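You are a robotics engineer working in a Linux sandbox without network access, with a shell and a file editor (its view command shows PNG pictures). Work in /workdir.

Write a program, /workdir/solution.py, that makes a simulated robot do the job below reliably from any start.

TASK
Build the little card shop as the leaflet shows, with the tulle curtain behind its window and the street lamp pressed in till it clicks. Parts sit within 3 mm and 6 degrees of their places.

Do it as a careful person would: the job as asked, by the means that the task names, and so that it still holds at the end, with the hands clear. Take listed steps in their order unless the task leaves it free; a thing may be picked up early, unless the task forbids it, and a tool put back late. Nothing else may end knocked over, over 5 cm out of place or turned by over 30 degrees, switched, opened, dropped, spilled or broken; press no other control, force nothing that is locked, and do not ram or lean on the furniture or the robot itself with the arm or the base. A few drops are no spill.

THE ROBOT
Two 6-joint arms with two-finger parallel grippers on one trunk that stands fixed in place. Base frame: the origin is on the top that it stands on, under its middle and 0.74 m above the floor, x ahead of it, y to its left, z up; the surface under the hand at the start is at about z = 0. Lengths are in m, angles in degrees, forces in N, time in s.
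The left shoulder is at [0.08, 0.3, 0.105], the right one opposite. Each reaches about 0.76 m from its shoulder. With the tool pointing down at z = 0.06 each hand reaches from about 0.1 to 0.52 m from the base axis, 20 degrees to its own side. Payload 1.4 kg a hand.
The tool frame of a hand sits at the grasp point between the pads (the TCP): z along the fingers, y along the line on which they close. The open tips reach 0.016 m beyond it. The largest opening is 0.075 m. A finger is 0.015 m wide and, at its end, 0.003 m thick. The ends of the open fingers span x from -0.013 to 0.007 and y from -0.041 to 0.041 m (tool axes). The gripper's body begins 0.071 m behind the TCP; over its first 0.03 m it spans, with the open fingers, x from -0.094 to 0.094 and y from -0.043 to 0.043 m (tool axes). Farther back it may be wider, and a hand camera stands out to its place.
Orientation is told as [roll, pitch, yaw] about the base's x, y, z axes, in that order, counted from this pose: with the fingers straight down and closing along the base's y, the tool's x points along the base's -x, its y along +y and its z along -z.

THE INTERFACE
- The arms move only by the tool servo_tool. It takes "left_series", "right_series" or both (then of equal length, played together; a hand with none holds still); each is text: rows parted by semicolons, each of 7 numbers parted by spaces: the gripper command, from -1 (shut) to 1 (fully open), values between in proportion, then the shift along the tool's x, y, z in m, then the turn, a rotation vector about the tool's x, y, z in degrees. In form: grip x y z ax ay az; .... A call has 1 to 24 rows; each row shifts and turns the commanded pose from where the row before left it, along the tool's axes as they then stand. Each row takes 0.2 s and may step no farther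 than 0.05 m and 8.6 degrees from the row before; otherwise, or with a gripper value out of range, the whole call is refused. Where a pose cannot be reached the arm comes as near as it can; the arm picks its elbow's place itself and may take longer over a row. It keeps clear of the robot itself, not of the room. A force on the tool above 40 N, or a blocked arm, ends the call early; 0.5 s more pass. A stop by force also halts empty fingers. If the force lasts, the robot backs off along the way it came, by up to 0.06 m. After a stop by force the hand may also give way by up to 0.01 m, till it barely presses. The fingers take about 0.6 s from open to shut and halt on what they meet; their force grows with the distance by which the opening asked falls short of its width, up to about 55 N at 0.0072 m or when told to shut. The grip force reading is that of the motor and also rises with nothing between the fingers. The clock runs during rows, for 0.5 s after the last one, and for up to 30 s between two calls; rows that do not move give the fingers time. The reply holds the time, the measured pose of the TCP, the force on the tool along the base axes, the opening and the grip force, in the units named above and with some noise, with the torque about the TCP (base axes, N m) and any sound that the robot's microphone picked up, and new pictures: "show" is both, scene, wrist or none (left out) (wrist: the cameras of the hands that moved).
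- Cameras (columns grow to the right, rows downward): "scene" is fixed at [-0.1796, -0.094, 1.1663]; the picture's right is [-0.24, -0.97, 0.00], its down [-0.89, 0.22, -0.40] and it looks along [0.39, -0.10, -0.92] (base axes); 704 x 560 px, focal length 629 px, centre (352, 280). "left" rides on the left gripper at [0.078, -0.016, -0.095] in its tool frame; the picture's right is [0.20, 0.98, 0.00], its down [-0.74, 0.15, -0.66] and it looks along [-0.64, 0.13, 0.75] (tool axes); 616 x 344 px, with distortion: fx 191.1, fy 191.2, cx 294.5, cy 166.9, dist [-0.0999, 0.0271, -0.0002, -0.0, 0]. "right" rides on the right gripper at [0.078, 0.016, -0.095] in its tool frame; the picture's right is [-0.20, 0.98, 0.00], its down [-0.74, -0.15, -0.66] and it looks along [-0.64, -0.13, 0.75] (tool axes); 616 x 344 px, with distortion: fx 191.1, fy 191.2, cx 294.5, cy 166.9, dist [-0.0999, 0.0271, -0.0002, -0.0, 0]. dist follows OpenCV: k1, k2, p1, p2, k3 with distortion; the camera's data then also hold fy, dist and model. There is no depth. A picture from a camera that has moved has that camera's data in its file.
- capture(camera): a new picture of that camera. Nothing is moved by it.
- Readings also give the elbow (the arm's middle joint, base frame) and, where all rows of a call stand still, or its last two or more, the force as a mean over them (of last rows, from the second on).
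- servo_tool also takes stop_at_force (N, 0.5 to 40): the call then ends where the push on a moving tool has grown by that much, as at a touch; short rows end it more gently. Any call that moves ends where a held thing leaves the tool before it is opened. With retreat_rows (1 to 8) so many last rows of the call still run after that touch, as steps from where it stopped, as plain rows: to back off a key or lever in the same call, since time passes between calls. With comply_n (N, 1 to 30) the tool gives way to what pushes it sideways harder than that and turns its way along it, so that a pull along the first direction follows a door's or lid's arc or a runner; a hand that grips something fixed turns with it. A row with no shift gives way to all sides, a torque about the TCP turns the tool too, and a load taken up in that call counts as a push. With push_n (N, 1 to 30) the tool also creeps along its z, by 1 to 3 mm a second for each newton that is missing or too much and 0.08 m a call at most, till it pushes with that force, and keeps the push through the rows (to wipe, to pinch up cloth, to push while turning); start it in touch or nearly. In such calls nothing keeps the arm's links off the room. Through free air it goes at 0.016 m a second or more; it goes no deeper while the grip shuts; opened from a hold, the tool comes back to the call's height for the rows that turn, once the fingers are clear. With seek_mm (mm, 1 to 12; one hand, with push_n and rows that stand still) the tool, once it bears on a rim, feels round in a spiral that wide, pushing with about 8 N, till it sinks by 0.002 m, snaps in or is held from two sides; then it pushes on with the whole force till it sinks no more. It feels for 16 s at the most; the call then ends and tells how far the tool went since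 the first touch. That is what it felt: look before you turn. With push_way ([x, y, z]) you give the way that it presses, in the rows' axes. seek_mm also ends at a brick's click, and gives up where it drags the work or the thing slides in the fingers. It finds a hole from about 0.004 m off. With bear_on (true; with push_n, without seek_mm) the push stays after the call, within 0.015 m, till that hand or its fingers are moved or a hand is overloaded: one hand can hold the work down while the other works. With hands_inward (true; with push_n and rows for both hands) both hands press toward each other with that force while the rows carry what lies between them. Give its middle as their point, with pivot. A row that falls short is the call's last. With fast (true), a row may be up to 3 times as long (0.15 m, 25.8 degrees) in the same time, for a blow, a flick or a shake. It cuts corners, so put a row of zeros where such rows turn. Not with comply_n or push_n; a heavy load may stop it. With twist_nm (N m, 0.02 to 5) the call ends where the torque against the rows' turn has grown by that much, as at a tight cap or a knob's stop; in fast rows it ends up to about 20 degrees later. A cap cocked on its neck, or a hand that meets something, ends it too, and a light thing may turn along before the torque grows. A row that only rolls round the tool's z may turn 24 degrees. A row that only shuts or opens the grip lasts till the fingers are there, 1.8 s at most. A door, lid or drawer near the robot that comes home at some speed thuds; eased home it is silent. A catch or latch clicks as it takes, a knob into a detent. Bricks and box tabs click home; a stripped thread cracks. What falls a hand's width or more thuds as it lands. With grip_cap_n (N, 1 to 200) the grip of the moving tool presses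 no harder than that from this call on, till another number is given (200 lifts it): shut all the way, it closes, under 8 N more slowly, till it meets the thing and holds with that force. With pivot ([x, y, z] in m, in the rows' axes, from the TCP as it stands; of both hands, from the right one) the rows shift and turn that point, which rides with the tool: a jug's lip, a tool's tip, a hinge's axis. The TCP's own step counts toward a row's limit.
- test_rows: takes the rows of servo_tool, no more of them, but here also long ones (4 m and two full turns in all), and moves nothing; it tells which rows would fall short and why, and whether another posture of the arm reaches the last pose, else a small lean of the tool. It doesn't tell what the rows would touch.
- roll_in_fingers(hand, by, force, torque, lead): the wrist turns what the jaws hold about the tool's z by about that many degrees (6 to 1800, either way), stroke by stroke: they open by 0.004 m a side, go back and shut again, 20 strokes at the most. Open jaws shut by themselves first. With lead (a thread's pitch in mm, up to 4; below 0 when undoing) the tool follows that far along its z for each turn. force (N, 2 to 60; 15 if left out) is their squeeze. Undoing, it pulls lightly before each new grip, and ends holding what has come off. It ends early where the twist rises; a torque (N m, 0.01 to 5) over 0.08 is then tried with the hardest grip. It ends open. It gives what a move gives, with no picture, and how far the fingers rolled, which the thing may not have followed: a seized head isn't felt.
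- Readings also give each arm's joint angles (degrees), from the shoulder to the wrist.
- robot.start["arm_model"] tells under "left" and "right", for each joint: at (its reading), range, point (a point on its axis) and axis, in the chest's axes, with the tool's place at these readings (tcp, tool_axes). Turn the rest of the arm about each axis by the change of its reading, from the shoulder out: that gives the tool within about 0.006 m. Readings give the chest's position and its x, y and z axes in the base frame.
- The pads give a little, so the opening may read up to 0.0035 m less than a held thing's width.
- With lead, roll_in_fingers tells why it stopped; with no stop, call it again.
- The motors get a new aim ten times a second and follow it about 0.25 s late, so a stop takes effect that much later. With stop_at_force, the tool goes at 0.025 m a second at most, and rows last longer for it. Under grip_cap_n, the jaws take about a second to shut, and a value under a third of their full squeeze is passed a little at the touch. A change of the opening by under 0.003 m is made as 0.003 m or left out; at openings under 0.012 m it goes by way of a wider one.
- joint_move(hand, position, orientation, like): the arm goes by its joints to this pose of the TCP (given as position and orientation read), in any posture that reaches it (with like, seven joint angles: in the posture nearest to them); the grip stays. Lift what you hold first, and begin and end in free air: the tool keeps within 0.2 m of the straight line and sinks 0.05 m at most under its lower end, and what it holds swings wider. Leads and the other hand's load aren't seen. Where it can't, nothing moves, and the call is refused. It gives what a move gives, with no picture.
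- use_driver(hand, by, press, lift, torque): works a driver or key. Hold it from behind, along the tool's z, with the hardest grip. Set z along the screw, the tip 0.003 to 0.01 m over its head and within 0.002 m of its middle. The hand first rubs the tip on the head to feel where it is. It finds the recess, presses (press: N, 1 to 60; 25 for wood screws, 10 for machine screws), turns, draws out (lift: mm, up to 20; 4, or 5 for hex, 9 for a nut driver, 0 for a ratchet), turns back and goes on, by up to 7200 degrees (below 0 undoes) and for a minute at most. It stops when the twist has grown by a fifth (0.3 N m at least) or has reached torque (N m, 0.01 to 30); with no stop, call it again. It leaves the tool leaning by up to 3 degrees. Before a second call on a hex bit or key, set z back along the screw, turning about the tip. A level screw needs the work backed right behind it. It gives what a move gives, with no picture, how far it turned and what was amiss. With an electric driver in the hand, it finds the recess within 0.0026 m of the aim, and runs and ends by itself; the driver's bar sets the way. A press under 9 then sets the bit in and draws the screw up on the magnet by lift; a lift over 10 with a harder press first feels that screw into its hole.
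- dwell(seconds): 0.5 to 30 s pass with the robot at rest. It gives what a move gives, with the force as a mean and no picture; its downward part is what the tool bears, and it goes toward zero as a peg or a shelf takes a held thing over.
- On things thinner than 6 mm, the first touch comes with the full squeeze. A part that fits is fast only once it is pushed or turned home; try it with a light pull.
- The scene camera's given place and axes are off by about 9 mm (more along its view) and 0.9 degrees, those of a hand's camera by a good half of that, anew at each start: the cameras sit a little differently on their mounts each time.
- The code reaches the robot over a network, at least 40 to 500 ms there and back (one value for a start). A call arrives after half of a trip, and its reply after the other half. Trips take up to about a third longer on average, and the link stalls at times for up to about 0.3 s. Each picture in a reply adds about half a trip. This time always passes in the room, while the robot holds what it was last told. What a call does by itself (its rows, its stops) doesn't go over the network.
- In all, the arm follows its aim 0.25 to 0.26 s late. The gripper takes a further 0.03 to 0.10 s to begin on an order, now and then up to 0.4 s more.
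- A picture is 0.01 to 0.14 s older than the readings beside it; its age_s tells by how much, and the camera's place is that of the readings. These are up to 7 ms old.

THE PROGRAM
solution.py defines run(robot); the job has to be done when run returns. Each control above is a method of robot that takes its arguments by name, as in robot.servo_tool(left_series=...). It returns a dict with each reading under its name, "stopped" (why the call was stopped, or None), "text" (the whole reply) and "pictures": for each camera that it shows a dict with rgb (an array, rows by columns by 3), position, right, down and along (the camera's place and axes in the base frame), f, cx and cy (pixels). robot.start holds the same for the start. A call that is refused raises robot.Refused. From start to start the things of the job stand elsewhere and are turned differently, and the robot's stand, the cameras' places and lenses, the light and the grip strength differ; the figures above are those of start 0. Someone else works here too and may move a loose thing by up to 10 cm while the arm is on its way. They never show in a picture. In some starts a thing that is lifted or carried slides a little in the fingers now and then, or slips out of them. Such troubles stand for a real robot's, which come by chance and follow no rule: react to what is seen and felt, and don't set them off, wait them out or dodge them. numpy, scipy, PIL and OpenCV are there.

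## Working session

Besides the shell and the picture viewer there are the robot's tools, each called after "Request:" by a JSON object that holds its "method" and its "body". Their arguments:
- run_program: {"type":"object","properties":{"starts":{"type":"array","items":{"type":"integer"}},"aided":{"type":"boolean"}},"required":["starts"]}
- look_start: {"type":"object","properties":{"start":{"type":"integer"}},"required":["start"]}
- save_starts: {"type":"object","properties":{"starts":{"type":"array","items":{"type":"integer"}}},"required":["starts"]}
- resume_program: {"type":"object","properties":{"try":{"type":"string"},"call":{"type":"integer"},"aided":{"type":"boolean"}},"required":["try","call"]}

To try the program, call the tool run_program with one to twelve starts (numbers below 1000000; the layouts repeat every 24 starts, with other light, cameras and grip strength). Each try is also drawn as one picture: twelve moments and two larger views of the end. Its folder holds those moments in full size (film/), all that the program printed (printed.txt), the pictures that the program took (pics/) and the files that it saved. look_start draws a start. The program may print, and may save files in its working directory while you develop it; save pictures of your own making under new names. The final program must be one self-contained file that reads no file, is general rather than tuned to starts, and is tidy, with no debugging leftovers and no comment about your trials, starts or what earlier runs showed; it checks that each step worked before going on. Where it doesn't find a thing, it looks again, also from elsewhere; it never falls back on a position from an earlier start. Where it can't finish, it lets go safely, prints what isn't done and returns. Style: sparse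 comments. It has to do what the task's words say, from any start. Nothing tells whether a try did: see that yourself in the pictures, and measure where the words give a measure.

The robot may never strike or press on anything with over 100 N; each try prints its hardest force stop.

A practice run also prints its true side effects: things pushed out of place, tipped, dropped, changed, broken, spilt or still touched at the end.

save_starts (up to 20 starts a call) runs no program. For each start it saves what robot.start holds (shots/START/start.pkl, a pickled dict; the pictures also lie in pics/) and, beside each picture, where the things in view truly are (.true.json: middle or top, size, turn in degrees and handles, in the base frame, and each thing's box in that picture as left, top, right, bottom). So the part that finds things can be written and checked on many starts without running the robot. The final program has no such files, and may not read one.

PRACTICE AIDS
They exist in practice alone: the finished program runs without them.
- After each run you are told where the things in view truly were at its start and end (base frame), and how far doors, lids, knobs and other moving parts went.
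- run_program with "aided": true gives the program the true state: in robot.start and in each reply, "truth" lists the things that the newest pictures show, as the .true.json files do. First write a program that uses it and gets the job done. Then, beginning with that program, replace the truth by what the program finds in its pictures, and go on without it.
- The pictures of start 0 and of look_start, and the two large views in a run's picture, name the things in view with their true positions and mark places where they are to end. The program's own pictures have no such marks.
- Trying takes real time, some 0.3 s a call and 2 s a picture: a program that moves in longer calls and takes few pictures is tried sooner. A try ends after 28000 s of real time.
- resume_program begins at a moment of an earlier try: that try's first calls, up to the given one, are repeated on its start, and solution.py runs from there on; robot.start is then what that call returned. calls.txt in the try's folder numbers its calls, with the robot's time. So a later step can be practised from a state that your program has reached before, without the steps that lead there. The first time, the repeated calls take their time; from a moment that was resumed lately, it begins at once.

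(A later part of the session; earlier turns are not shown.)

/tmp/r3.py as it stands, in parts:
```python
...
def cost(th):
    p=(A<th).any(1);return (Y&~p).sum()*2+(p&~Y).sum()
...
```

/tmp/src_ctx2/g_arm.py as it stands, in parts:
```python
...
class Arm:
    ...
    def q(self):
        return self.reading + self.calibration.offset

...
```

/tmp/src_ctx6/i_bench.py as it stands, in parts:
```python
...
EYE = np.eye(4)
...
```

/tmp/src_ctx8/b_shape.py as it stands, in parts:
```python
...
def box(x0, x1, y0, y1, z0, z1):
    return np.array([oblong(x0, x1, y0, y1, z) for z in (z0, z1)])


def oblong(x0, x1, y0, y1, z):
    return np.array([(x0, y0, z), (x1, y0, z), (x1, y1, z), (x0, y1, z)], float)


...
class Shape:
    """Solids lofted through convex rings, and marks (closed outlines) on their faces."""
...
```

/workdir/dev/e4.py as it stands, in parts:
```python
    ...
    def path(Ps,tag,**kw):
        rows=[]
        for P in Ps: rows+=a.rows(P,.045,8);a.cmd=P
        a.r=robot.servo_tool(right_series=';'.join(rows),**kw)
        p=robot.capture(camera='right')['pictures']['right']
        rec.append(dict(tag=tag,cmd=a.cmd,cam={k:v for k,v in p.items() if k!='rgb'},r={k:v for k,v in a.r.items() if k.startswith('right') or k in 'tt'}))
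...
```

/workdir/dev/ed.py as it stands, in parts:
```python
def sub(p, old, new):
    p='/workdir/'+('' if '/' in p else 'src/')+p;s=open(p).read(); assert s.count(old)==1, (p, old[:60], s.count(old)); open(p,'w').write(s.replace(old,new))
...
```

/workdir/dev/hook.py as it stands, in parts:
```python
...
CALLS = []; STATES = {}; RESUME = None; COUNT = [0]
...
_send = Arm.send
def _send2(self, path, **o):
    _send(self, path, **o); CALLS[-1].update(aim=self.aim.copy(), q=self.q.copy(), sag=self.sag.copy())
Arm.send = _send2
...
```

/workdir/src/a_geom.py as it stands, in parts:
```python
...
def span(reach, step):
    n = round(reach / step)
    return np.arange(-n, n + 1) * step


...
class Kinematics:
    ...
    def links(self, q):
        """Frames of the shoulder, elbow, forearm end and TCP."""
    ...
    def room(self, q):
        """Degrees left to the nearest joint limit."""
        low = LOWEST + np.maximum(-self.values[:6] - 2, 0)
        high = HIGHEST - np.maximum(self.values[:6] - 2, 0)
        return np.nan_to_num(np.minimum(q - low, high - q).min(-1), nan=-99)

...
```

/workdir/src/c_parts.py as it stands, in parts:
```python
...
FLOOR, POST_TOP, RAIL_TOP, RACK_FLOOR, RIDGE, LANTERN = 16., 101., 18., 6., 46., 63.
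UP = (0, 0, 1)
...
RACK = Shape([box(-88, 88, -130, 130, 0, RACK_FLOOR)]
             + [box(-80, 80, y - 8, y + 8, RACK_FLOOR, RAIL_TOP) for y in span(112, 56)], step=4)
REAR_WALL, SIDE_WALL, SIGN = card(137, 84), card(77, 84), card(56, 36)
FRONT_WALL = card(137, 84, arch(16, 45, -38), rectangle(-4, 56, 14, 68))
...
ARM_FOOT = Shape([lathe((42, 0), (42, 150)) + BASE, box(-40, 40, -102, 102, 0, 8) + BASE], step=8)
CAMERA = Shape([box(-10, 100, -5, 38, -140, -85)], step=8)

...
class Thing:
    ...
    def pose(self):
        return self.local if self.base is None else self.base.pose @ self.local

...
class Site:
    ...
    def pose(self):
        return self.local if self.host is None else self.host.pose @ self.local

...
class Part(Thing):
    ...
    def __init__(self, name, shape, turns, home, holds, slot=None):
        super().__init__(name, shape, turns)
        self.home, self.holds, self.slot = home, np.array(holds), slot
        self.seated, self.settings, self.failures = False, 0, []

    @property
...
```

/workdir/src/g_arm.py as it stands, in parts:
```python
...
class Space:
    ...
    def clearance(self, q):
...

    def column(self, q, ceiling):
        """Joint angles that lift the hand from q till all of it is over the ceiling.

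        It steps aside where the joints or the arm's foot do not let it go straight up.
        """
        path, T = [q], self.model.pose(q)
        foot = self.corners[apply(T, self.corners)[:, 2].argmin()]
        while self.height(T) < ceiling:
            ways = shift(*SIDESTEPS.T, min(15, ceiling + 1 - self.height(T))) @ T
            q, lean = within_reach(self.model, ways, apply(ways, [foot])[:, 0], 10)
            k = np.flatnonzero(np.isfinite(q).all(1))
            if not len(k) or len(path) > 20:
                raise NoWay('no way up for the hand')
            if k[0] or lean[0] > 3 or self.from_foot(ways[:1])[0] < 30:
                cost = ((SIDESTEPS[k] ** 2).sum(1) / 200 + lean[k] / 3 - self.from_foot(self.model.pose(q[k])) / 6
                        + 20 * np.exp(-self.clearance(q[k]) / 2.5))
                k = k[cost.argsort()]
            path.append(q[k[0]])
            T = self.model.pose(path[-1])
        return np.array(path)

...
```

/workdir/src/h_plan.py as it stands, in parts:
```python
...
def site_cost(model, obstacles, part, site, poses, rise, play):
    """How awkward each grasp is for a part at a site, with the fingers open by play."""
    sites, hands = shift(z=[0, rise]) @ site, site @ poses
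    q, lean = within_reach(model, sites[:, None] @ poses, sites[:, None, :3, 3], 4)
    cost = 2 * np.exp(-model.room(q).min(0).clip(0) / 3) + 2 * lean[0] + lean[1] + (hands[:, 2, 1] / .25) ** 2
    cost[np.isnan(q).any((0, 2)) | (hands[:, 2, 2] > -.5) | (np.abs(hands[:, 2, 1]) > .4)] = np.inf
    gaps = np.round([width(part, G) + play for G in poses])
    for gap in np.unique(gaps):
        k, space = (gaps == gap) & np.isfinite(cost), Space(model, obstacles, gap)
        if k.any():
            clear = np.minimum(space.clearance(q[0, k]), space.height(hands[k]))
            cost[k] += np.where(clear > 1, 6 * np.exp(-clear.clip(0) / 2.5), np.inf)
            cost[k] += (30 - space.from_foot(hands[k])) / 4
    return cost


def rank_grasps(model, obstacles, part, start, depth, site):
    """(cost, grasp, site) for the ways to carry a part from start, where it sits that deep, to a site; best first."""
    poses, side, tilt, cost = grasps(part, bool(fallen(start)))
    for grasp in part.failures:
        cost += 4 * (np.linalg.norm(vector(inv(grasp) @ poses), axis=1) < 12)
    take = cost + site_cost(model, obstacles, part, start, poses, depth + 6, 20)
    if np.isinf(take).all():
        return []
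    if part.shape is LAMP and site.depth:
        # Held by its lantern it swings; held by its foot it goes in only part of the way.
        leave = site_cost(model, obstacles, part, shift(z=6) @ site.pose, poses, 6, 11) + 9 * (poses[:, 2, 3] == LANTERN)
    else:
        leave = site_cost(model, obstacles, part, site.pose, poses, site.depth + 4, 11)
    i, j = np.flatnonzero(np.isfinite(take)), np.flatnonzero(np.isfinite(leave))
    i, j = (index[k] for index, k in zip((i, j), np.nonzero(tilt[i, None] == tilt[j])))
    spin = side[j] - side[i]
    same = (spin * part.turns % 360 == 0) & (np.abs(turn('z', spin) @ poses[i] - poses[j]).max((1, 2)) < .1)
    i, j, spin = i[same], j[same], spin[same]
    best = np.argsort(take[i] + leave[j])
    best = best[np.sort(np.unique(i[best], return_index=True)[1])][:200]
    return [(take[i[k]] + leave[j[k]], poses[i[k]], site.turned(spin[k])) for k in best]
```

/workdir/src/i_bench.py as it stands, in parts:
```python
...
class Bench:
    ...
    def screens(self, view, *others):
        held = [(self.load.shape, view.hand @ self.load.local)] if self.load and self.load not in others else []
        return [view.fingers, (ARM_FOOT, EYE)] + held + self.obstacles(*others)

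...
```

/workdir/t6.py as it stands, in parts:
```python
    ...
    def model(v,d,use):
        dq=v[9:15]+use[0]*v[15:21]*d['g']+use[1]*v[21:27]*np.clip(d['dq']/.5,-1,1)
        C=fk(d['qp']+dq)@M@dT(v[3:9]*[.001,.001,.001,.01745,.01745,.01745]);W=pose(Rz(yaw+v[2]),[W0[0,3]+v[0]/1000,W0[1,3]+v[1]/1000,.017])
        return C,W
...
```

```bash
cd /workdir; cat src/j_build.py src/k_job.py
```

```text
# ---------------------------------------------------------------- picking up and setting in

# Offsets along and across the fingers at which a mouth is felt for; the third finds its rim.
FEEL = [(0, 0), (0, 0), (0, 4.5), (0, 0), (1.6, 0), (-1.6, 0), (0, 1.4), (0, -1.4), (3.2, 0), (-3.2, 0),
        (1.6, 1.4), (-1.6, -1.4), (-1.6, 1.4), (1.6, -1.4), (4.8, 0), (-4.8, 0)]


class Handler(Bench):
    """Moves one part at a time; site is where the part in the hand is to go."""

    def __init__(self, robot):
        super().__init__(robot)
        self.site = self.grasp = self.grip = self.imprint = None
        self.twist, self.missing, self.unchecked, self.shaken = 1, [], [], False

    def take(self, part, grasp):
        """Notes how a part lies in the fingers that have just closed on it, and how it shows there."""
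        arm = self.arm
        off = vector(inv(arm.pose) @ part.pose @ grasp)
        self.load, self.grasp, self.grip, part.seated, part.dropped = part, grasp, arm.gap, False, False
        part.base, part.local = arm, frame(off * [1, 0, 1, 0, 1, 0]) @ inv(grasp)
        view, lean = arm.look(), 1 if part.round else .15
        screens = self.screens(view, part)
        shown, _ = fit(part.shape, part.local, [(view, view.hand, screens)],
                       (span(3, .5), span(1, .5), 0, 0, 0, 0), (2, .6, .15, lean + .3, lean, .3), about=grasp)
        self.imprint = Imprint(view, part.shape, shown, screens)
        self.shown = shown
        if not part.slot:
            part.local = shown

    def check_load(self, view):
        self.load.local = self.imprint.follow(view, self.obstacles()) @ self.load.local

    def spot(self, part, views, reach):
        """Renews the pose of a part that is about to be picked up."""
        thing = part.base or part
        if not self.locate(thing, views, reach if thing is part else 1.5, reach if thing is part else 0):
            raise Astray(thing)

    def approach(self, part, grasp):
        """Joint angles down to where the fingertips are just over a part."""
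        hand = part.pose @ grasp
        rise = apply(part.pose, part.shape.corners)[:, 2].max() + 11 - apply(hand, [(0, 0, 15)])[0, 2]
        return self.way_down(hand @ shift(z=rise / hand[2, 2]), hand[:3, 3])

    def close_on(self, part, grasp):
        arm, breadth = self.arm, width(part, grasp)
        arm.opening = breadth + 20
        self.travel(self.approach(part, grasp)[0])
        views = [arm.look()]
        self.spot(part, views, 9)
        arm.go(self.approach(part, grasp))
        views.append(arm.look())
        self.spot(part, views, 4.5)
        hand = part.pose @ grasp
        arm.go(arm.model.joints(straight(arm.pose, arm.model.pose(self.joints(hand, hand[:3, 3])))), stop_at_force=15)
        arm.ease()
        arm.fingers(0)
        if abs(arm.gap + 1 - breadth) > 1.5 + breadth / 6:
            raise Trouble('the fingers did not close on it')
        self.take(part, grasp)

    def lift(self, depth):
        """Draws the part in the hand out of its seat and up."""
        start = self.load.pose
        self.arm.go([self.carry_to(T) for T in straight(start, shift(z=depth + 4) @ start, 4)])
        self.rise()
        self.check_load(self.arm.look())

    def carry_to(self, pose):
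        """Joint angles that bring the part in the hand to a pose."""
        return self.joints(pose @ inv(self.load.local), pose[:3, 3])

    def sight(self):
        """Renews the poses of the part in the hand and of what it goes into."""
        view = self.arm.look()
        self.check_load(view)
        if self.load.shape is not ROOF:
            self.track(self.site.host, view)

    def line_up(self):
        """Brings the part in the hand to just over its mouth."""
        def way():
            over = shift(z=self.site.depth + 10) @ self.site.pose
            return self.way_down(over @ inv(self.load.local), over[:3, 3])
        self.travel(way()[0])
        self.sight()
        self.arm.go(way())
        self.sight()

    def landing(self, mouth):
        """Where the shoulder alone would set the load down.

        Gives the other joints' errors there, the same in mm, the shoulder's turn, and its turn per mm.
        """
        model, q, part = self.arm.model, self.arm.q.copy(), self.load
        J = model.jacobian(q, part.local)
        for _ in range(3):
            miss = vector(inv(mouth) @ model.pose(q) @ part.local)
            q[1] -= miss[2] / J[2, 1]
        used = [0, 1, 3] if part.round else [0, 1, 3, 5]
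        rows = [0, 1, 2, 5][:len(used)]
        error = np.zeros(6)
        error[used] = np.linalg.solve(J[rows][:, used], miss[rows])
        error[1] = 0
        lever = np.hypot(J[0], J[1]) + np.abs(np.radians(J[5])) * part.shape.high[0]
        return error, np.abs(error) * lever, q[1] - self.arm.q[1], -1 / J[2, 1]

    def take_aim(self, mouth):
        for within in np.linspace(.3, .6, 8):
            error, size, *_ = self.landing(mouth)
            if size.max() < within:
                break
            self.arm.nudge(-error * (size >= within))

    def offset(self):
        """Where the part in the hand is against its seat."""
        return (self.load.pose - self.site.pose)[:3, 3]

    def lower(self, height, **options):
        """Moves the part in the hand straight to a height above its seat."""
        x, y, now = self.offset()
        heights = np.linspace(now, height, int(abs(now - height) / 5) + 3)[1:]
        self.arm.go([self.carry_to(shift(x, y, h) @ self.site.pose) for h in heights], free=False, **options)

    def try_mouth(self, x, y, look):
        """Lets the part down at an offset from its mouth; gives how far it went in."""
        arm, site = self.arm, self.site
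        arm.ease()
        mouth = site.pose @ shift(x, y, site.depth)
        arm.go(self.carry_to(mouth) - [0, 4 * self.landing(mouth)[3], 0, 0, 0, 0], free=look)
        arm.ease()
        if look:
            self.sight()
            mouth = site.pose @ shift(x, y, site.depth)
        self.take_aim(mouth)
        *_, drop, per_mm = self.landing(mouth)
        arm.dip(drop + 4 * per_mm)
        self.lower(site.depth - 10)
        return site.depth - self.offset()[2]

    def enter(self):
        """Lowers the part into its mouth, feeling round for it where it is not met at once."""
        part, site = self.load, self.site
        enough = {ROOF: 4.3, LAMP: 3.9}.get(part.shape, 5.2 if site.depth < 10 else 6.3)
        across = np.degrees(np.arctan2(-part.local[1, 0], part.local[1, 1]))
        for n, (x, y, _) in enumerate(apply(turn('z', across), np.c_[FEEL, np.zeros(len(FEEL))])):
            sunk = self.try_mouth(x, y, n % 3 == 0)
            if sunk > enough:
                return
            self.lower(site.depth + (14 if n < 2 else 4) + max(-sunk, 0))
            if n == 2 and sunk < -.5:
                part.local = part.local @ shift(z=sunk - 1.5)
                view = self.arm.look()
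                self.imprint = Imprint(view, part.shape, part.local, self.screens(view, part))
        self.missing.append(site.host.base or site.host)
        raise Trouble('it would not go in')

    def wedge(self):
        """Twists a card in its loose slot till both its ends bear, so that it stays upright."""
        T, roll = self.load.pose, self.arm.q[5]
        self.twist = math.copysign(5, roll if abs(roll) > 105 else -self.twist)
        goal = T @ turn('z', self.twist - yaw_of(inv(self.site.pose) @ T))
        self.arm.go([self.carry_to(U) for U in straight(T, goal, 2)], free=False)

    def click_in(self):
        """Presses the lamp home; a lamp held by its foot is first taken anew by its lantern."""
        arm, lamp = self.arm, self.load
        held_at = inv(lamp.local)[2, 3]
        if held_at < LANTERN - 20:
            arm.ease()
            arm.ease()
            arm.fingers(self.grip + 11)
            lamp.local = lamp.local @ shift(z=held_at - LANTERN)
            self.lower(2)
            arm.ease()
            arm.fingers(0)
            self.grip, view = arm.gap, arm.look()
            self.imprint = Imprint(view, lamp.shape, lamp.local, self.screens(view, lamp))
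        for force in (8, 14, 20, 26, 32, 38):
            if not arm.clicked and arm.gap > 10 and np.linalg.norm(self.offset()) < 10:
                arm.press(lamp.local, force)
        if not arm.clicked:
            raise Trouble('it did not click')

    def release(self):
        part, site, arm = self.load, self.site, self.arm
        arm.ease()
        arm.ease()
        if part.slot:
            arm.slacken()
        arm.fingers(self.grip + 11)
        self.load, part.base, part.local = None, site.host, site.local
        part.seated, part.dropped = site.host is part.home.host, bool(fallen(site.local))
        part.settings += part.seated

    def settle(self):
        """Presses the part in the hand to the bottom of its seat and lets go of it."""
        part, site = self.load, self.site
        if part.shape is LAMP and site.depth:
            self.click_in()
        elif site.depth:
            self.arm.press(part.local, 6)
        if part.shape in CARDS and site.host is not self.rack:
            self.wedge()
        self.release()
        self.unchecked += [part] * bool(site.depth)
        self.shaken |= part.seated
        self.rise()

    def set_in(self):
        self.line_up()
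        self.arm.clicked = False
        if self.site.depth:
            self.enter()
        if not 0 < self.site.depth < 10:
            self.lower(-3, stop_at_force=18)
        self.settle()


# ---------------------------------------------------------------- the whole job

class Builder(Handler):
    """Decides on each move, checks that it worked, and puts right what did not."""

    def passable(self, part, pose, depth, grasp, play):
        """Tells whether the hand can get down to a part that sits so deep at a pose, and up again with it."""
        hand, opening = pose @ grasp, width(part, grasp) + play
        space = Space(self.arm.model, self.obstacles(part), opening, (part.shape, inv(grasp)))
        try:
            way = space.column(self.joints(shift(z=depth + 6) @ hand, pose[:3, 3] + [0, 0, depth]), self.ceiling() + 12)
            if (space.clearance(way)[1:] < 1).any():
                return False
            if from_base(hand) > 200:
                return True
            ends = [self.joints(T, T[:3, 3]) for T in (hand @ shift(z=-25), hand)]
        except NoWay:
            return False
        return not self.arm.falls_short([*way[::-1], *ends], opening)

    def choose(self, part, start, depth, site):
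        """The best (cost, grasp, site) for carrying a part from start to a site, or None."""
        for cost, grasp, turned in rank_grasps(self.arm.model, self.obstacles(part), part, start, depth, site):
            if self.passable(part, turned.pose, site.depth, grasp, 11) and self.passable(part, start, depth, grasp, 20):
                return cost, grasp, turned

    def stations(self, part):
        """Places at which a part can be set down for a new grasp."""
        if part.slot:
            x, y, z = part.slot.mouth
            sites = [Site(self.rack, (along, y, z), part.slot.depth, turn('z', yaw))
                     for along in x + span(90, 15) for yaw in range(0, 360 // part.turns, 180)
                     if abs(along) + part.shape.high[0] < 84]
            return [site for site in sites if separation(part.shape, site.pose[None], self.obstacles(part, self.rack))[0] > 8]
        reach = np.linalg.norm(TABLE[..., :2] - BASE[:2], axis=2)
        score = self.room_on_table(3, part.shape.high[0] + 90, part) - np.abs(reach - 320) / 5
        score[(TABLE[..., 1] < -720) | (TABLE[..., 1] > -100) | (TABLE[..., 0] < 80)] = -999
        spot = TABLE.reshape(-1, 3)[score.argmax()]
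        across = turn('z', np.angle(complex(*(spot - BASE)[:2]), deg=True) + 90)
        upright, *lying = attitudes(part.shape)
        poses = [turn('z', yaw) for yaw in np.arange(0, 1 if part.round else 360 / part.turns, 45)]
        poses += [turn('z', yaw) @ A for A in lying if tilt_of(A) < 135 for yaw in (0, 180, 90, 270)]
        return [Site(None, tuple(spot), 0, across @ A) for A in poses]

    def plan(self, part, away):
        """The grasp and the site for a part's next move: home or, where that is awkward or it is to go away, a station."""
        lying = fallen(part.pose)
        ways = [] if lying or away else [self.choose(part, part.pose, part.depth, part.home)]
        for station in self.stations(part) if not any(ways) or ways[0][0] > 8 else ():
            if fallen(station.pose) and (any(ways) or not lying):
                break
            way = self.choose(part, part.pose, part.depth, station)
            onward = way and ((20,) if fallen(station.pose) else self.choose(part, station.pose, station.depth, part.home))
            if onward:
                ways.append((way[0] + onward[0] + 3, *way[1:]))
        if not any(ways):
            raise NoWay('no grasp will do')
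        self.cost = min(way[0] for way in ways if way)
        return min(filter(None, ways), key=lambda way: way[0])[1:]

    def refuge(self):
        """The best station for the part in the hand, as it is held."""
        part, grasp = self.load, inv(self.load.local)
        sites = [site.turned(angle) for site in self.stations(part) if not fallen(site.local)
                 for angle in np.arange(0, 360, 360 / part.turns)]
        costs = [site_cost(self.arm.model, self.obstacles(), part, site.pose, grasp[None], site.depth + 4, 11)[0]
                 for site in sites]
        for k in np.argsort(costs + self.random.uniform(0, 1, len(costs))):
            if np.isfinite(costs[k]) and self.passable(part, sites[k].pose, sites[k].depth, grasp, 11):
                return sites[k]
        return self.site

    def fetch(self, part, away=False):
        """Picks a part up; a card that only leans in its place is set upright there."""
        grasp, self.site = self.plan(part, away)
        if part.shape is ROOF and self.site.host:
            over = shift(z=30) @ self.site.pose
            self.travel(self.way_down(over @ grasp, over[:3, 3])[0])
            self.track(self.plinth, self.arm.look())
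        depth, off = part.depth, vector(inv(self.site.pose) @ part.pose)
        self.grasp = grasp
        self.close_on(part, grasp)
        if part.shape in CARDS and self.site.host is part.home.host and np.abs(off[[0, 2, 4, 5]]).max() < 2.5:
            self.arm.go([self.carry_to(T) for T in straight(part.pose, self.site.pose, 2)], free=False)
            self.settle()
        else:
            self.lift(depth)

    def covers(self, part):
        """The parts that have been set in after a part and keep the hand from it."""
        later = self.parts[self.parts.index(part) + 1:]
        return [other for other in later if other.seated and other.shape in (FRONT_WALL, ROOF, CHIMNEY, SIGN)]

    def inspect(self, part):
        """Checks that a part stands upright where it was set; if not, notes how it stands."""
        seen = part.pose if part.shape is LAMP else self.examine(part)
        if seen is None:
            return self.lose(part)
        off = vector(inv(part.pose) @ seen)
        strict = part.shape in CARDS and part.settings < 7 and not self.covers(part)
        if part.base is self.rack:
            part.put(part.pose @ shift(off[0]), self.rack)
        elif tilt_of(seen) > (3 if strict else 6) or np.abs(off[:3]).max() > 3:
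            print(f'The {part.name} does not stand right; it is taken again.')
            part.put(seen, part.base)
            part.seated = False

    def lose(self, part):
        part.put(level(part.pose, 0))
        part.seated, part.dropped = False, True
        self.missing.append(part)

    def recover(self, trouble):
        """Gets the hand clear after trouble, and looks for what has gone astray."""
        arm, part = self.arm, self.load
        arm.ease()
        if part and arm.gap < self.grip / 2:
            self.load = None
            self.lose(part)
        if not self.load and arm.opening == 0:
            arm.fingers(arm.gap + 11)
        if self.load and np.linalg.norm(self.offset()[:2]) < 12 and self.offset()[2] < self.site.depth:
            self.lower(self.site.depth + 6)
        self.rise()
        self.look_for_missing()
        if self.load and not isinstance(trouble, Astray):
            self.site = self.refuge()

    def look_for_missing(self):
        while self.missing:
            self.find(self.missing[-1])
            self.missing = [thing for thing in self.missing if thing is not self.missing[-1]]

    def advance(self, part):
        """Takes the next step with a part."""
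        if self.missing:
            self.look_for_missing()
        elif self.load:
            self.set_in()
        elif self.unchecked:
            self.inspect(part)
            self.unchecked.remove(part)
        elif self.shaken and part.shape in (FRONT_WALL, ROOF):
            self.unchecked, self.shaken = [card for card in self.parts if card.seated and card.shape in CARDS], False
        elif self.covers(part):
            self.fetch(self.covers(part)[-1], away=True)
        else:
            self.fetch(part)

    def due(self):
        """The part to be worked on next, or None when all is done."""
        return next(filter(None, [self.load, *self.unchecked, *(part for part in self.parts if not part.seated)]), None)

    def work(self, due):
        """Works on the parts that due() names, and deals with trouble a few times for each."""
        troubles, pending = [], None
        for _ in range(250):
            part = due()
            if not part:
                return
            try:
                if pending:
                    self.recover(pending)
                    pending = None
                else:
                    self.grasp = self.grasp if self.load else None
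                    self.advance(part)
            except Trouble as trouble:
                print(f'Trouble with the {part.name}: {trouble}.')
                troubles, pending = troubles + [part], trouble
                if isinstance(trouble, Astray):
                    self.missing.append(trouble.thing)
                elif self.grasp is not None:
                    part.failures.append(self.grasp)
                if troubles.count(part) > 6:
                    break
        raise Trouble(f'the {part.name} could not be set in')

    def let_go(self):
        """Sets down what the hand still holds, and gets the hand clear."""
        if self.load:
            self.missing = []
            with contextlib.suppress(Trouble):
                self.recover(None)
                self.work(lambda: self.load)
        if self.load:
            with contextlib.suppress(Trouble):
                self.arm.go([self.carry_to(shift(z=-h) @ self.load.pose) for h in np.arange(4, self.load.pose[2, 3] + 6, 4)],
                            free=False, stop_at_force=6)
            self.arm.fingers(self.grip + 11)
            self.load = None
        self.travel(PARKED)


def run(robot):
    builder = Builder(robot)
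    try:
        builder.survey()
        builder.work(builder.due)
    except (Trouble, robot.Refused) as trouble:
        print(f'Stopping: {trouble}.')
    with contextlib.suppress(Trouble, robot.Refused):
        builder.let_go()
    undone = [part.name for part in builder.parts if not part.seated]
    print(f'Not done: {", ".join(undone)}.' if undone else 'The shop is built.')
```

```bash
cd /workdir; cat src/d_view.py src/e_search.py src/f_calib.py; cat dev/sum.py dev/ed.py dev/rl.py
```

```text
# ---------------------------------------------------------------- pictures

def sample(image, uv):
    flat = uv.reshape(-1, 2).astype(np.float32)
    rows = np.pad(flat, ((0, 1024 - len(flat) % 1024), (0, 0))).reshape(-1, 1024, 2)
    out = cv2.remap(image, rows, None, cv2.INTER_LINEAR, borderMode=cv2.BORDER_REPLICATE)
    return out.reshape((-1,) + image.shape[2:])[:len(flat)].reshape(uv.shape[:-1] + image.shape[2:])


class View:
    """One picture of the hand camera."""

    def __init__(self, picture, gap, model):
        self.rgb = picture['rgb'].astype(np.float32)
        self.grey = self.rgb.mean(2)
        self.light = (self.rgb / 255) ** 2.2
        self.focal = np.array([picture['f'], picture.get('fy', picture['f'])])
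        self.centre = np.array([picture['cx'], picture['cy']])
        self.dist = np.asarray(picture.get('dist', np.zeros(5)))
        told = shift(*np.asarray(picture['position']) * 1000)
        told[:3, :3] = np.transpose([picture['right'], picture['down'], picture['along']])
        self.q = MOTORS.joints(frame(vector(told)) @ inv(MOUNT))
        self.gap, self.board, self.tints, self.fields = gap, None, None, {}
        self.place(model)

    def place(self, model):
        self.hand = model.pose(self.q)
        self.camera = self.hand @ model.mount
        self.fingers = hand_shape(round(self.gap)), self.hand

    def warp(self, xy):
        k1, k2, p1, p2, k3 = self.dist
        x, y = xy[..., 0], xy[..., 1]
        r = np.minimum(x * x + y * y, 6)
        gain = 1 + r * (k1 + r * (k2 + r * k3))
        return np.stack([x * gain + 2 * p1 * x * y + p2 * (r + 2 * x * x),
                         y * gain + 2 * p2 * x * y + p1 * (r + 2 * y * y)], -1)

    def pixel(self, X):
        """Pixels of points in the camera's frame."""
        xy = np.clip(X[..., :2] / np.maximum(X[..., 2:], 1e-3), -9, 9)
        return np.where(X[..., 2:] > 5, self.warp(xy) * self.focal + self.centre, -99)

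    def ray(self, uv):
        xy = seen = (uv - self.centre) / self.focal
        for _ in range(15):
            xy = xy + .8 * (seen - self.warp(xy))
        return np.concatenate([xy, np.ones_like(xy[..., :1])], -1)

    def inside(self, uv, border=3):
        return ((uv > border) & (uv < np.array(self.grey.shape[::-1]) - 1 - border)).all(-1)

    def on_plane(self, uv, z):
        d = self.ray(uv) @ self.camera[:3, :3].T
        return self.camera[:3, 3] + d * (z - self.camera[2, 3]) / np.minimum(d[..., 2:], -1e-3)

    def hidden(self, X, screens, grow=1.):
        """Which of the world points X lie behind one of the (shape, pose) screens."""
        out = np.zeros(len(X), bool)
        for shape, T in screens:
            local = apply(inv(T), np.vstack([self.camera[:3, 3], X]))
            out |= shape.hides(local[0], local[1:], grow)
        return out

    def outline(self, shape, T, screens=()):
        """Points on the edges of a shape that can be seen from here, and their directions."""
        eye = (inv(T) @ self.camera)[:3, 3]
        front = ((eye - shape.points) * shape.normals).sum(-1) > 0
        k = np.flatnonzero((front[0] != front[1]) | (front[0] & shape.sharp))
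        k = k[self.inside(self.pixel(apply(inv(self.camera) @ T, shape.points[k])))]
        k = k[~shape.hides(eye, shape.points[k], -.1)]
        k = k[~self.hidden(apply(T, shape.points[k]), screens)]
        return shape.points[k], shape.along[k]

    def project_edges(self, T, points, along):
        """Pixel, normal and length in the picture of each piece of edge."""
        T = inv(self.camera) @ T
        uv = self.pixel(apply(T, points))
        way = self.pixel(apply(T, points + along)) - uv
        return uv, unit(way[..., ::-1] * [1, -1]), np.linalg.norm(way, axis=-1)

    def edge_field(self, blur):
        """Each pixel's edge as a vector at twice its angle, of length 1 on a clear edge's crest."""
        if blur not in self.fields:
            gy, gx = np.gradient(cv2.GaussianBlur(self.light ** .4, (0, 0), blur), axis=(0, 1))
            crest = cv2.dilate((gx * gx + gy * gy).sum(2), np.ones((2 * round(2 * blur) + 1,) * 2))
            field = np.dstack([(gx * gx - gy * gy).sum(2), 2 * (gx * gy).sum(2)])
            self.fields[blur] = field / (crest + (.025 / blur) ** 2)[..., None]
        return self.fields[blur]

    def find_edges(self, uv, normal, reach):
        """Offset along each normal of the likeliest edge, and its contrast from 0 to 1."""
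        steps = np.arange(-reach - 1.5, reach + 1.6, .5)
        line = uv[:, None] + normal[:, None] * steps[:, None]
        side = normal[:, None, ::-1] * [.7, -.7]
        light = sum(sample(self.light, line + k * side) for k in (-1, 0, 1)) / 3
        light = (light[:, :-2] + 2 * light[:, 1:-1] + light[:, 2:]) / 4
        scale = (light.mean(1, keepdims=True) + .01) ** .6
        slope = np.linalg.norm((light[:, 2:] - light[:, :-2]) / scale, axis=2)
        a, b, c, at = slope[:, :-2], slope[:, 1:-1], slope[:, 2:], steps[3:-3]
        contrast = np.where((b >= a) & (b > c), b * b / (b * b + .12 ** 2), 0)
        best = (contrast * np.exp(-(at / reach) ** 2)).argmax(1)
        a, b, c, contrast = (x[np.arange(len(uv)), best] for x in (a, b, c, contrast))
        return at[best] + .25 * np.clip((c - a) / (2 * b - a - c + 1e-9), -1, 1), contrast


def score_poses(shape, T, poses, sights, blur=.7):
    """How well a shape's outline, as it shows at T, lies on edges at each of the poses near T."""
    score, total = np.zeros(len(poses)), 5.
    for view, carrier, screens in sights:
        points, along = view.outline(shape, carrier @ T, screens)
        k = slice(None, None, len(points) // 150 + 1)
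        uv, normal, length = view.project_edges(carrier @ poses, points[k], along[k] * k.step)
        (a, b), (x, y) = np.moveaxis(sample(view.edge_field(blur), uv), -1, 0), np.moveaxis(normal, -1, 0)
        length = np.median(length, 0)
        score += (a * (x * x - y * y) + 2 * b * x * y).clip(-.2) @ length
        total += length.sum()
    return score / total


def align(shape, T, sights, prior, spread, reaches=(4, 2.5, 1.5), about=np.eye(4)):
    """Fits a shape's pose to edges in pictures.

    Each sight is (view, carrier, screens), with the shape at carrier @ T. The fit is drawn
    toward the pose prior by the spread of the six coordinates of the shape's frame about.
    Gives the pose and the share of the outline that lies on an edge.
    """
    nudges, support = frame(.05 * np.eye(6)), 0.
    for reach in reaches:
        rows = []
        for view, carrier, screens in sights:
            points, along = view.outline(shape, carrier @ T, screens)
            if len(points):
                uv, normal, length = view.project_edges(carrier @ T, points, along)
                moved = view.pixel(apply(inv(view.camera) @ carrier @ T @ nudges, points))
                rows.append(np.c_[((moved - uv) * normal).sum(-1).T / .05,
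                                  np.transpose(view.find_edges(uv, normal, reach)), length])
        if not rows:
            return T, 0.
        rows = np.vstack(rows)
        J, (offset, contrast, length) = rows[:, :6], rows[:, 6:].T
        off = vector(inv(prior @ about) @ T @ about)
        P = (vector(inv(prior @ about) @ T @ nudges @ about) - off).T / .05 / np.reshape(spread, (6, 1))
        step = np.zeros(6)
        for scale in np.array([1, .6, .4, .3, .3]) * reach:
            weight = contrast * length / (1 + ((offset - J @ step) / scale) ** 2) ** 2
            step = np.linalg.solve(J.T * weight @ J + P.T @ P, J.T * weight @ offset - P.T @ (off / spread))
        T = T @ frame(step)
        support = (contrast * (np.abs(offset - J @ step) < .7)) @ length / (length.sum() + 5)
    return T, support


def fit(shape, T, sights, ranges, spread, blur=.7, about=np.eye(4)):
    """Tries all offsets from T that the six ranges make in the frame about, and aligns the best."""
    poses = T @ about @ frame(grid(*ranges)) @ inv(about)
    best = poses[score_poses(shape, T, poses, sights, blur).argmax()]
    return align(shape, best, sights, T, spread, (2 + 1.5 * blur, 2, 1.5), about)


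class Imprint:
    """The edges that a part shows in the hand, as points in the tool's frame."""

    def __init__(self, view, shape, local, screens):
        field = view.edge_field(.7)
        uv = np.argwhere(np.linalg.norm(field, axis=2) > .45)[:, ::-1]
        uv = uv[view.inside(uv)]
        camera = inv(view.hand @ local) @ view.camera
        share = shape.depth(camera[:3, 3], apply(camera, view.ray(uv) * 400), .6)
        X = apply(view.camera, view.ray(uv) * 400 * share[:, None])
        k = np.flatnonzero(share < 1)
        k = k[~view.hidden(X[k], screens, 1.5)]
        k = k[::len(k) // 400 + 1]
        self.points, self.edges = apply(inv(view.hand), X[k]), field[uv[k, 1], uv[k, 0]]

    def follow(self, view, screens):
        """The part's motion in the tool's frame: it slides mostly downward, and turns between the pads."""
        k = ~view.hidden(apply(view.hand, self.points), screens, 3)
        down = unit(-view.hand[2, :3] * [1, 0, 1])
        ways = np.array([np.cross([0, 1, 0], down), down, (0, 0, 0)])

        def score(slides, blur):
            motions = shift(*(slides @ ways).T) @ turn('y', slides[:, 2])
            seen = sample(view.edge_field(blur), view.pixel(apply(inv(view.camera) @ view.hand @ motions, self.points[k])))
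            match = (seen * self.edges[k]).sum((1, 2)) / ((self.edges[k] ** 2).sum() + 25)
            return match - np.linalg.norm(slides * [.012, .004, .004], axis=1), motions
        if k.sum() < 30:
            return EYE
        slides = grid(span(4, 1), range(-3, 13), span(8, 1))
        slides = slides[score(slides, 1.)[0].argmax()] + grid(*[span(1, .25)] * 3)
        (scores, motions), (still, _) = score(slides, .7), score(np.zeros((1, 3)), .7)
        self.dbg = still[0], scores.max(), slides[scores.argmax()]
        if scores.max() < still[0] + .1:
            return EYE
        self.points = apply(motions[scores.argmax()], self.points)
        return motions[scores.argmax()]


# ---------------------------------------------------------------- searching the table

CELL = 3
TABLE = grid(range(-180, 480, CELL), range(-900, 90, CELL), [0]).reshape(220, 330, 3)


def tints(view):
    """Each pixel's shade, redness and blueness against the bare table; NaN on the hand itself."""
    hand = np.zeros(view.grey.shape, np.uint8)
    for rings in view.fingers[0].lofts:
        for piece in zip(rings, rings[1:]):
            X = apply(inv(view.camera) @ view.hand, np.linspace(*piece, 6).reshape(-1, 3))
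            if X[:, 2].min() > 5:
                cv2.fillConvexPoly(hand, cv2.convexHull(view.pixel(X).astype(np.int32)), 1)
    hand = cv2.dilate(hand, np.ones((9, 9))) > 0
    colour = np.where(hand[..., None], np.nan, np.log(view.rgb + 10))
    uv = view.pixel(apply(inv(view.camera), TABLE[60:210:4, 80:280:4].reshape(-1, 3)))
    mat = sample(colour, uv[view.inside(uv)])
    mat = mat[mat[:, 0] - mat[:, 2] > .12]
    if len(mat) < 20:
        return colour * np.nan
    mat = np.median(mat[mat[:, 1] >= np.median(mat[:, 1]) - .3], 0)
    return (colour - mat) @ np.float32([[0, 1, 0], [1, -1, -1], [0, 0, 1]])


def likeness(views, X, colour):
    """How well, from 0 to 1, the pictures agree that the points X have a colour."""
    votes, total = 0., .5
    for view in views:
        if view.tints is None:
            view.tints = tints(view)
        local = apply(inv(view.camera), X.reshape(-1, 3))
        uv = view.pixel(local)
        k = view.inside(uv)
        vote = np.full(len(uv), np.nan)
        vote[k] = np.exp(-(((sample(view.tints, uv[k]) - colour[:3]) / colour[3:]) ** 2).sum(1) / 4)
        weight = np.isfinite(vote) / (1 + (np.linalg.norm(local, axis=1) / 400) ** 4)
        votes, total = votes + np.nan_to_num(vote) * weight, total + weight
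    return (votes / total).reshape(X.shape[:-1]).astype(np.float32)


def colour_peaks(paint, views, yaws, allowed, count):
    """The likeliest poses on the table for a thing with coloured points, and their scores."""
    maps = {}
    scores = np.zeros((len(yaws),) + TABLE.shape[:2], np.float32)
    for point, colour in paint:
        key = round(point[2]), colour
        if key not in maps:
            maps[key] = np.log(likeness(views, TABLE + [0, 0, point[2]], colour) + .08)
        for score, (x, y, _) in zip(scores, apply(turn('z', yaws), [point])[:, 0] / CELL):
            score += cv2.warpAffine(maps[key], np.float32([[1, 0, -y], [0, 1, -x]]), score.shape[::-1],
                                    borderValue=-2.5)
    best, peaks = np.exp(scores.max(0) / len(paint)) * allowed, []
    for _ in range(count):
        i, j = np.unravel_index(best.argmax(), best.shape)
        peaks.append((best[i, j], shift(*TABLE[i, j]) @ turn('z', yaws[scores[:, i, j].argmax()])))
        best[np.linalg.norm(TABLE - TABLE[i, j], axis=2) < 25] = 0
    return peaks


# ---------------------------------------------------------------- calibration

JOINT_PLAY = np.array([.12, .04, .04, .04, .05, .06])
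USUAL = np.r_[np.zeros(14), -.9]
SPREAD = np.array([.01, 1, 1, 2.5, 2.5, 2.5, 3, 3, 10, .5, .5, .5, 1, .3, .5])


def floor_covariance(view, model):
    """How far the plinth as seen may lie from where the joint readings put it."""
    J = model.jacobian(view.q, model.mount @ view.board[0]) * JOINT_PLAY
    return view.board[1] + J @ J.T + np.diag([.2, .2, .2, .03, .03, .03]) ** 2


def calibrate(model, views):
    """Fits the arm to pictures of the plinth at rest; also gives each picture's misfit."""
    q, seen = np.array([v.q for v in views]), np.array([v.board[0] for v in views])
    white = np.linalg.inv(np.linalg.cholesky([floor_covariance(v, model) for v in views]))
    start = level(model.pose(q[-1]) @ model.mount @ seen[-1], 0)

    def misfit(x):
        arm = Kinematics(x[:15])
        plinth = start @ shift(*x[15:17]) @ turn('z', x[17])
        return (white @ vector(inv(arm.pose(q) @ arm.mount @ seen) @ plinth)[..., None]).ravel()
    x = least_squares(lambda x: np.r_[misfit(x), (x[:15] - USUAL) / SPREAD],
                      np.r_[model.values, 0, 0, 0], loss='soft_l1', f_scale=2).x
    return Kinematics(x[:15]), np.sqrt((misfit(x).reshape(-1, 6) ** 2).mean(1))
import sys,glob,re
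for f in sorted(glob.glob('/workdir/runs/%03d_*start*/dev.txt'%int(sys.argv[1]))):
    if len(sys.argv)>2 and f.split('start')[1].split('/')[0] not in sys.argv[2:]: continue
    t=open(f).read();out=[];last=None;name=''
    for l in t.split('\n'):
        if l.startswith('=='): name=l[3:].split(' cost')[0];tries=0;cur=len(out);out.append('')
        if re.match(r'   lower (-2|75|-4|2) ',l) and name:
            tries+=1
            if tries>2: out[cur]='%s x%d'%(name,tries)
        if 'SLID' in l: out.append('slid '+name+re.sub(' +',' ',l[l.index('['):-5]))
        if '!! call' in l and 'snap' not in l and 'left the' not in l and 'stopped' not in l: out.append('!'+re.sub(r'.*\(row \d+: |.*\[','',l)[:22])
        m=re.match(r' (examine|clicked) ?(.*?) ?([\d.]+ \[.*?\])? ?TRUE \[(.*?)\] tilt (\d+)',l)
        if m:
            v=[float(x) for x in m[4].split()]
            if max(map(abs,v[:2]))>2.4 or abs(v[2])>1.6 or int(m[5])>3: out.append('BAD %s %s t%s'%(m[2] or 'lamp',[round(x) for x in v[:3]],m[5]))
        if l and not l.startswith((' ','==')) and l!=last: out.append(l.replace('Trouble with the ','T:').replace(' does not stand right; it is taken again.',' redo')[:90]);last=l
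    o2=[]
    for o in out:
        if o and (not o2 or o2[-1]!=o): o2.append(o)
    print(f.split('/')[3][4:],' | '.join(o2))
def sub(p, old, new):
    p='/workdir/'+('' if '/' in p else 'src/')+p;s=open(p).read(); assert s.count(old)==1, (p, old[:60], s.count(old)); open(p,'w').write(s.replace(old,new))
def between(p, a, b, new):
    p='/workdir/'+('' if '/' in p else 'src/')+p;s=open(p).read(); i=s.index(a); j=s.index(b, i) if b else len(s); open(p,'w').write(s[:i]+new+s[j:])
from lib import *
def rn(run):
    a=run.strip('/').split('_');return glob.glob('/workdir/runs/%03d_*%s'%(int(a[0]),'start'+a[1].replace('start','') if len(a)>1 else ''))[0].split('/')[-1]
def load(run):
    L=pickle.load(open(f'/workdir/runs/{rn(run)}/log.pkl','rb'))
    class Lazy(dict):
        def __missing__(s,i):
            p=L[i];v=View(p,p['gap']*1000,Kinematics(p['model']));v.p=p;s[i]=v;return v
    return L,Lazy()
def calls(run): return pickle.load(open(f'/workdir/runs/{rn(run)}/calls.pkl','rb'))[0]
_pl=Thing('plinth',PLINTH);KIT={p.name:p for p in kit(_pl,Thing('rack',RACK))};SH={n:p.shape for n,p in KIT.items()};SH.update(plinth=PLINTH,rack=RACK)
def scr(v,*but): return [v.fingers]+[(SH[n],T) for n,(T,_) in v.p['things'].items() if n not in but]
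def whole(v,names,S=2.9):
    pts=[]
    for n,col in zip(names,[(0,255,0),(255,0,255),(0,255,255),(255,255,0)]*4):
        T=v.p['things'][n][0];p,_=v.outline(SH[n],T,scr(v,n));pts.append((v.pixel(apply(inv(v.camera)@T,p)),col))
    return zoom(v,np.array([[0,0],[615,343]]),S=S,pad=0,pts=pts)
NAMES = {'counter': 'little shop counter', 'dress form': 'little dress form', 'lamp': 'little street lamp', 'roof': 'lattice roof',
         'chimney': 'brick chimney', 'left pot': 'little rose pot', 'right pot': 'little rose pot', 'curtain': 'tulle curtain',
         'rear wall': 'striped rear wall', 'left wall': 'short side wall', 'right wall': 'short side wall', 'gate': 'arched gate',
         'front wall': 'shop front wall', 'sign': 'roof sign', 'plinth': 'shop plinth'}
def tr(p,name): return [t for t in p['truth'] or [] if t['name']==NAMES[name]]
def true_centre(p,name):
    """true centre of the held part in my world, by way of the plinth"""
    P=tr(p,'plinth');t=tr(p,name)
    if not P or not t: return None
    t=max(t,key=lambda t:t['centre'][2]);P=P[0];Pt=shift(P['centre'][0]*1000,P['centre'][1]*1000,0)@turn('z',P['yaw'])
    return apply(p['things']['plinth'][0]@inv(Pt),[np.array(t['centre'])*1000])[0]
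def episodes(L):
    out={}
    for i,p in enumerate(L):
        if p['tag'] in KIT: out.setdefault(p['tag'],[]).append(i)
    return out
def true_local(L,V,name,idx):
    """true centre in the hand frame"""
    c=[apply(inv(V[i].hand),[true_centre(L[i],name)])[0] for i in idx if L[i]['things'][name][1] is not None and i>=idx[0]+5 and true_centre(L[i],name) is not None]
    return np.mean(c,0) if c else None
SURVEYS=['020_start%d/'%s for s in (1,2,3,4,9,11,14,16,18,21,22,23)]
def survey(run):
    """views re-placed with the calibrated model, and true poses in my world"""
    L=pickle.load(open(glob.glob(f'/workdir/runs/{run}log.pkl')[0],'rb'));m=Kinematics(L[19]['model'])
    V=[View(p,p['gap']*1000,m) for p in L[:19]];T={}
    for p in L[:20]:
        for t in p['truth'] or []:
            U=shift(t['centre'][0]*1000,t['centre'][1]*1000,t['foot_top_z'][0]*1000)@turn('z',t['yaw'])
            l=T.setdefault(t['name'],[]);k=[i for i,W in enumerate(l) if np.linalg.norm(W-U)<3]
            if not k: l.append(U)
    P=L[19]['things']['plinth'][0];Q=T['shop plinth'][-1]
    a=np.angle(complex(*(P[:2,3]-BASE[:2]))/complex(*(Q[:2,3]-BASE[:2])),deg=True);A=shift(*BASE)@turn('z',a)@shift(*-BASE);A=P@inv(Q)
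    out={n:[A@U for U in T.get(NAMES[n],[])] for n in NAMES}
    out['rack']=[A@level(T['shop front wall'][0],0)@shift(0,-56)];out['plinth']=[P]
    return V,out,m
```

```bash
cd /workdir; cp -r src /tmp/src_ctx9; cat > /tmp/e1.py <<'EOF'
from ed import *
sub('dev/hook.py', "    _send(self, path, **o); CALLS[-1].update(aim=self.aim.copy(), q=self.q.copy(), sag=self.sag.copy())",
 "    r = _send(self, path, **o); CALLS[-1].update(aim=self.aim.copy(), q=self.q.copy(), sag=self.sag.copy())\n    return r")
# column: look at the whole step
sub('g_arm.py', """    def column(self, q, ceiling):""", """    def clearance_between(self, a, b):
        \"\"\"The least clearance on each of the ways from joint angles a to b.\"\"\"
        return self.clearance(np.linspace(a, b, 5)[1:]).reshape(4, -1).min(0)

    def column(self, q, ceiling):""")
sub('g_arm.py', "+ 20 * np.exp(-self.clearance(q[k]) / 2.5))", "+ 20 * np.exp(-self.clearance_between(path[-1], q[k]) / 2.5))")
sub('h_plan.py', """    cost[np.isnan(q).any((0, 2)) | (hands[:, 2, 2] > -.5)""", """    rolled = model.room(q + np.sign(q) * [0, 0, 0, 0, 0, 4]).min(0)
    cost[(rolled < 1) | (hands[:, 2, 2] > -.5)""")
sub('h_plan.py', "poses, depth + 6, 20)", "poses, depth + 6, part.play)")
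sub('c_parts.py', """RAIL_TOP) for y in span(112, 56)], step=4)""", """RAIL_TOP) for y in span(112, 56)],
             [(oblong(-80, 80, y - 2, y + 2, RAIL_TOP), UP) for y in span(112, 56)], step=4)""")
sub('c_parts.py', """CAMERA = Shape(""", """UPPER_ARM = Shape([box(-35, 35, -40, 40, -30, 290)], step=20)
CAMERA = Shape(""")
sub('c_parts.py', """holds: the (x, z) at which it may be gripped, best first.\"\"\"""", """holds: the (x, z) at which it may be gripped, best first.

    A card is noted as upright in its slot; sway tells how far its top leans out of that.
    \"\"\"""")
sub('c_parts.py', """        self.seated, self.settings, self.failures = False, 0, []
""", """        self.seated, self.settings, self.failures, self.sway, self.bias = False, 0, [], 0, 0

    @property
    def play(self):
        \"\"\"By how much the fingers open wider than the part to pick it up.\"\"\"
        return max(20, 2 * abs(self.sway) + 9)
""")
sub('d_view.py', """        self.hand = model.pose(self.q)
""", """        self.shoulder, *_, self.hand = model.links(self.q)
""")
sub('i_bench.py', "return [view.fingers, (ARM_FOOT, EYE)] + held", "return [view.fingers, (ARM_FOOT, EYE), (UPPER_ARM, view.shoulder)] + held")
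EOF
cd dev; PYTHONPATH=. python /tmp/e1.py; cd ..; cat dev/lib.py | head -30; ls runs | tail -30; cat /tmp/p2.py
```

```text
import sys,pickle,glob,time
sys.path.insert(0,'/workdir/dev')
for _f in sorted(glob.glob('/workdir/src/[a-y]_*.py')): exec(compile(open(_f).read(),_f,'exec'))
np.set_printoptions(precision=2,suppress=True,linewidth=190)
from sheet import sheet
def zoom(v,uv,S=5,pad=15,size=None,pts=(),gam=.75,flip=True):
    lo=np.floor(uv.min(0)-pad).astype(int);hi=np.ceil(uv.max(0)+pad).astype(int)
    if size: c=(lo+hi)/2;S=min(size[0]/(hi[0]-lo[0]),size[1]/(hi[1]-lo[1]));lo=c-np.array(size)/S/2;wh=size
    else: wh=tuple(((hi-lo)*S).astype(int))
    A=np.array([[S,0,-lo[0]*S],[0,S,-lo[1]*S]],float)
    if flip: A=-A;A[:,2]+=np.array(wh)-1
    im=cv2.warpAffine((255*(v.rgb[...,::-1]/255)**gam).astype(np.uint8),A,tuple(int(x) for x in wh),flags=cv2.INTER_CUBIC)
    for P,col in pts:
        for p in P@A[:,:2].T+A[:,2]: cv2.circle(im,tuple((p*16).astype(int).tolist()),12,col,-1,cv2.LINE_AA,4)
    return im
def param_fit(build,x,sig,groups,reaches=(4,2.5,2,1.5,1.5),h=.05):
    """build(x)->Shape ; groups: list of dict(T,prior,spread,sights). joint fit of shape params and poses"""
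    x=np.array(x,float)+np.random.default_rng(0).uniform(.002,.01,len(x));x0=x.copy();n=len(x);N=n+6*len(groups);sig=np.array(sig,float)
    for reach in reaches:
        S=build(x);JJ=[];OO=[]
        dP=[]
        for i in range(n):
            # same sampling for the nudged shape
            S2=build(x+1e-5*np.eye(n)[i]);dP.append((S2.points-S.points)/1e-5 if S2.points.shape==S.points.shape else (S.points-build(x-1e-5*np.eye(n)[i]).points)/1e-5)
        dP=np.array(dP);tree=cKDTree(S.points)
        for g,G in enumerate(groups):
            for view,car,scr in G['sights']:
                T=car@G['T'];p,al=view.outline(S,T,scr)
                if not len(p): continue
                uv,nr,ln=view.project_edges(T,p,al);off,c=view.find_edges(uv,nr,reach);k=tree.query(p)[1];A=inv(view.camera)@T
026_start23
026_start4
026_start6
026_start9
027_start1
027_start16
027_start6
027_start7
027_start8
027_start9
028_start1
028_start16
028_start6
028_start9
029_start1
029_start6
029_start9
030_start1
030_start7
030_start9
031_start1
031_start9
032_start15
032_start16
032_start2
032_start21
032_start23
032_start4
032_start6
032_start9
import sys;sys.path.insert(0,'/tmp')
from p1 import *
class R:
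    start=pickle.load(open('/workdir/shots/0/start.pkl','rb'));n=0
    def test_rows(self,**k): R.n+=1;return {'text':'ok'}
def one(s):
    b=Builder(R());b.plinth,b.rack,b.parts=layout(s);b.margin=14;R.n=0
    if s==2: b.parts[1].put(shift(118,-274,0))
    out=[];t0=time.time()
    for p in b.parts:
        if p.local is None: out.append(p.name+' ?');p.put(p.home.pose,p.home.host);continue
        for k in range(3):
            try: g,site=b.plan(p,False)
            except Trouble as e: out.append(p.name+' XXX');p.put(p.home.pose,p.home.host);break
            if k or site.host is not p.home.host or b.cost>5: out.append('%s %.1f t%.0f%s'%(p.name,b.cost,np.degrees(np.arcsin(g[2,0])),'' if site.host is p.home.host else ' >%s %.0f'%(np.round(site.mouth[:2]),yaw_of(site.local))))
            p.base,p.local=site.host,site.local
            if site.host is p.home.host: break
    return '%d %s  %.0fs %d'%(s,' | '.join(out),time.time()-t0,R.n)
from multiprocessing import Pool
with Pool(4) as P:
    for l in P.imap(one,map(int,sys.argv[1:])): print(l,flush=True)
```

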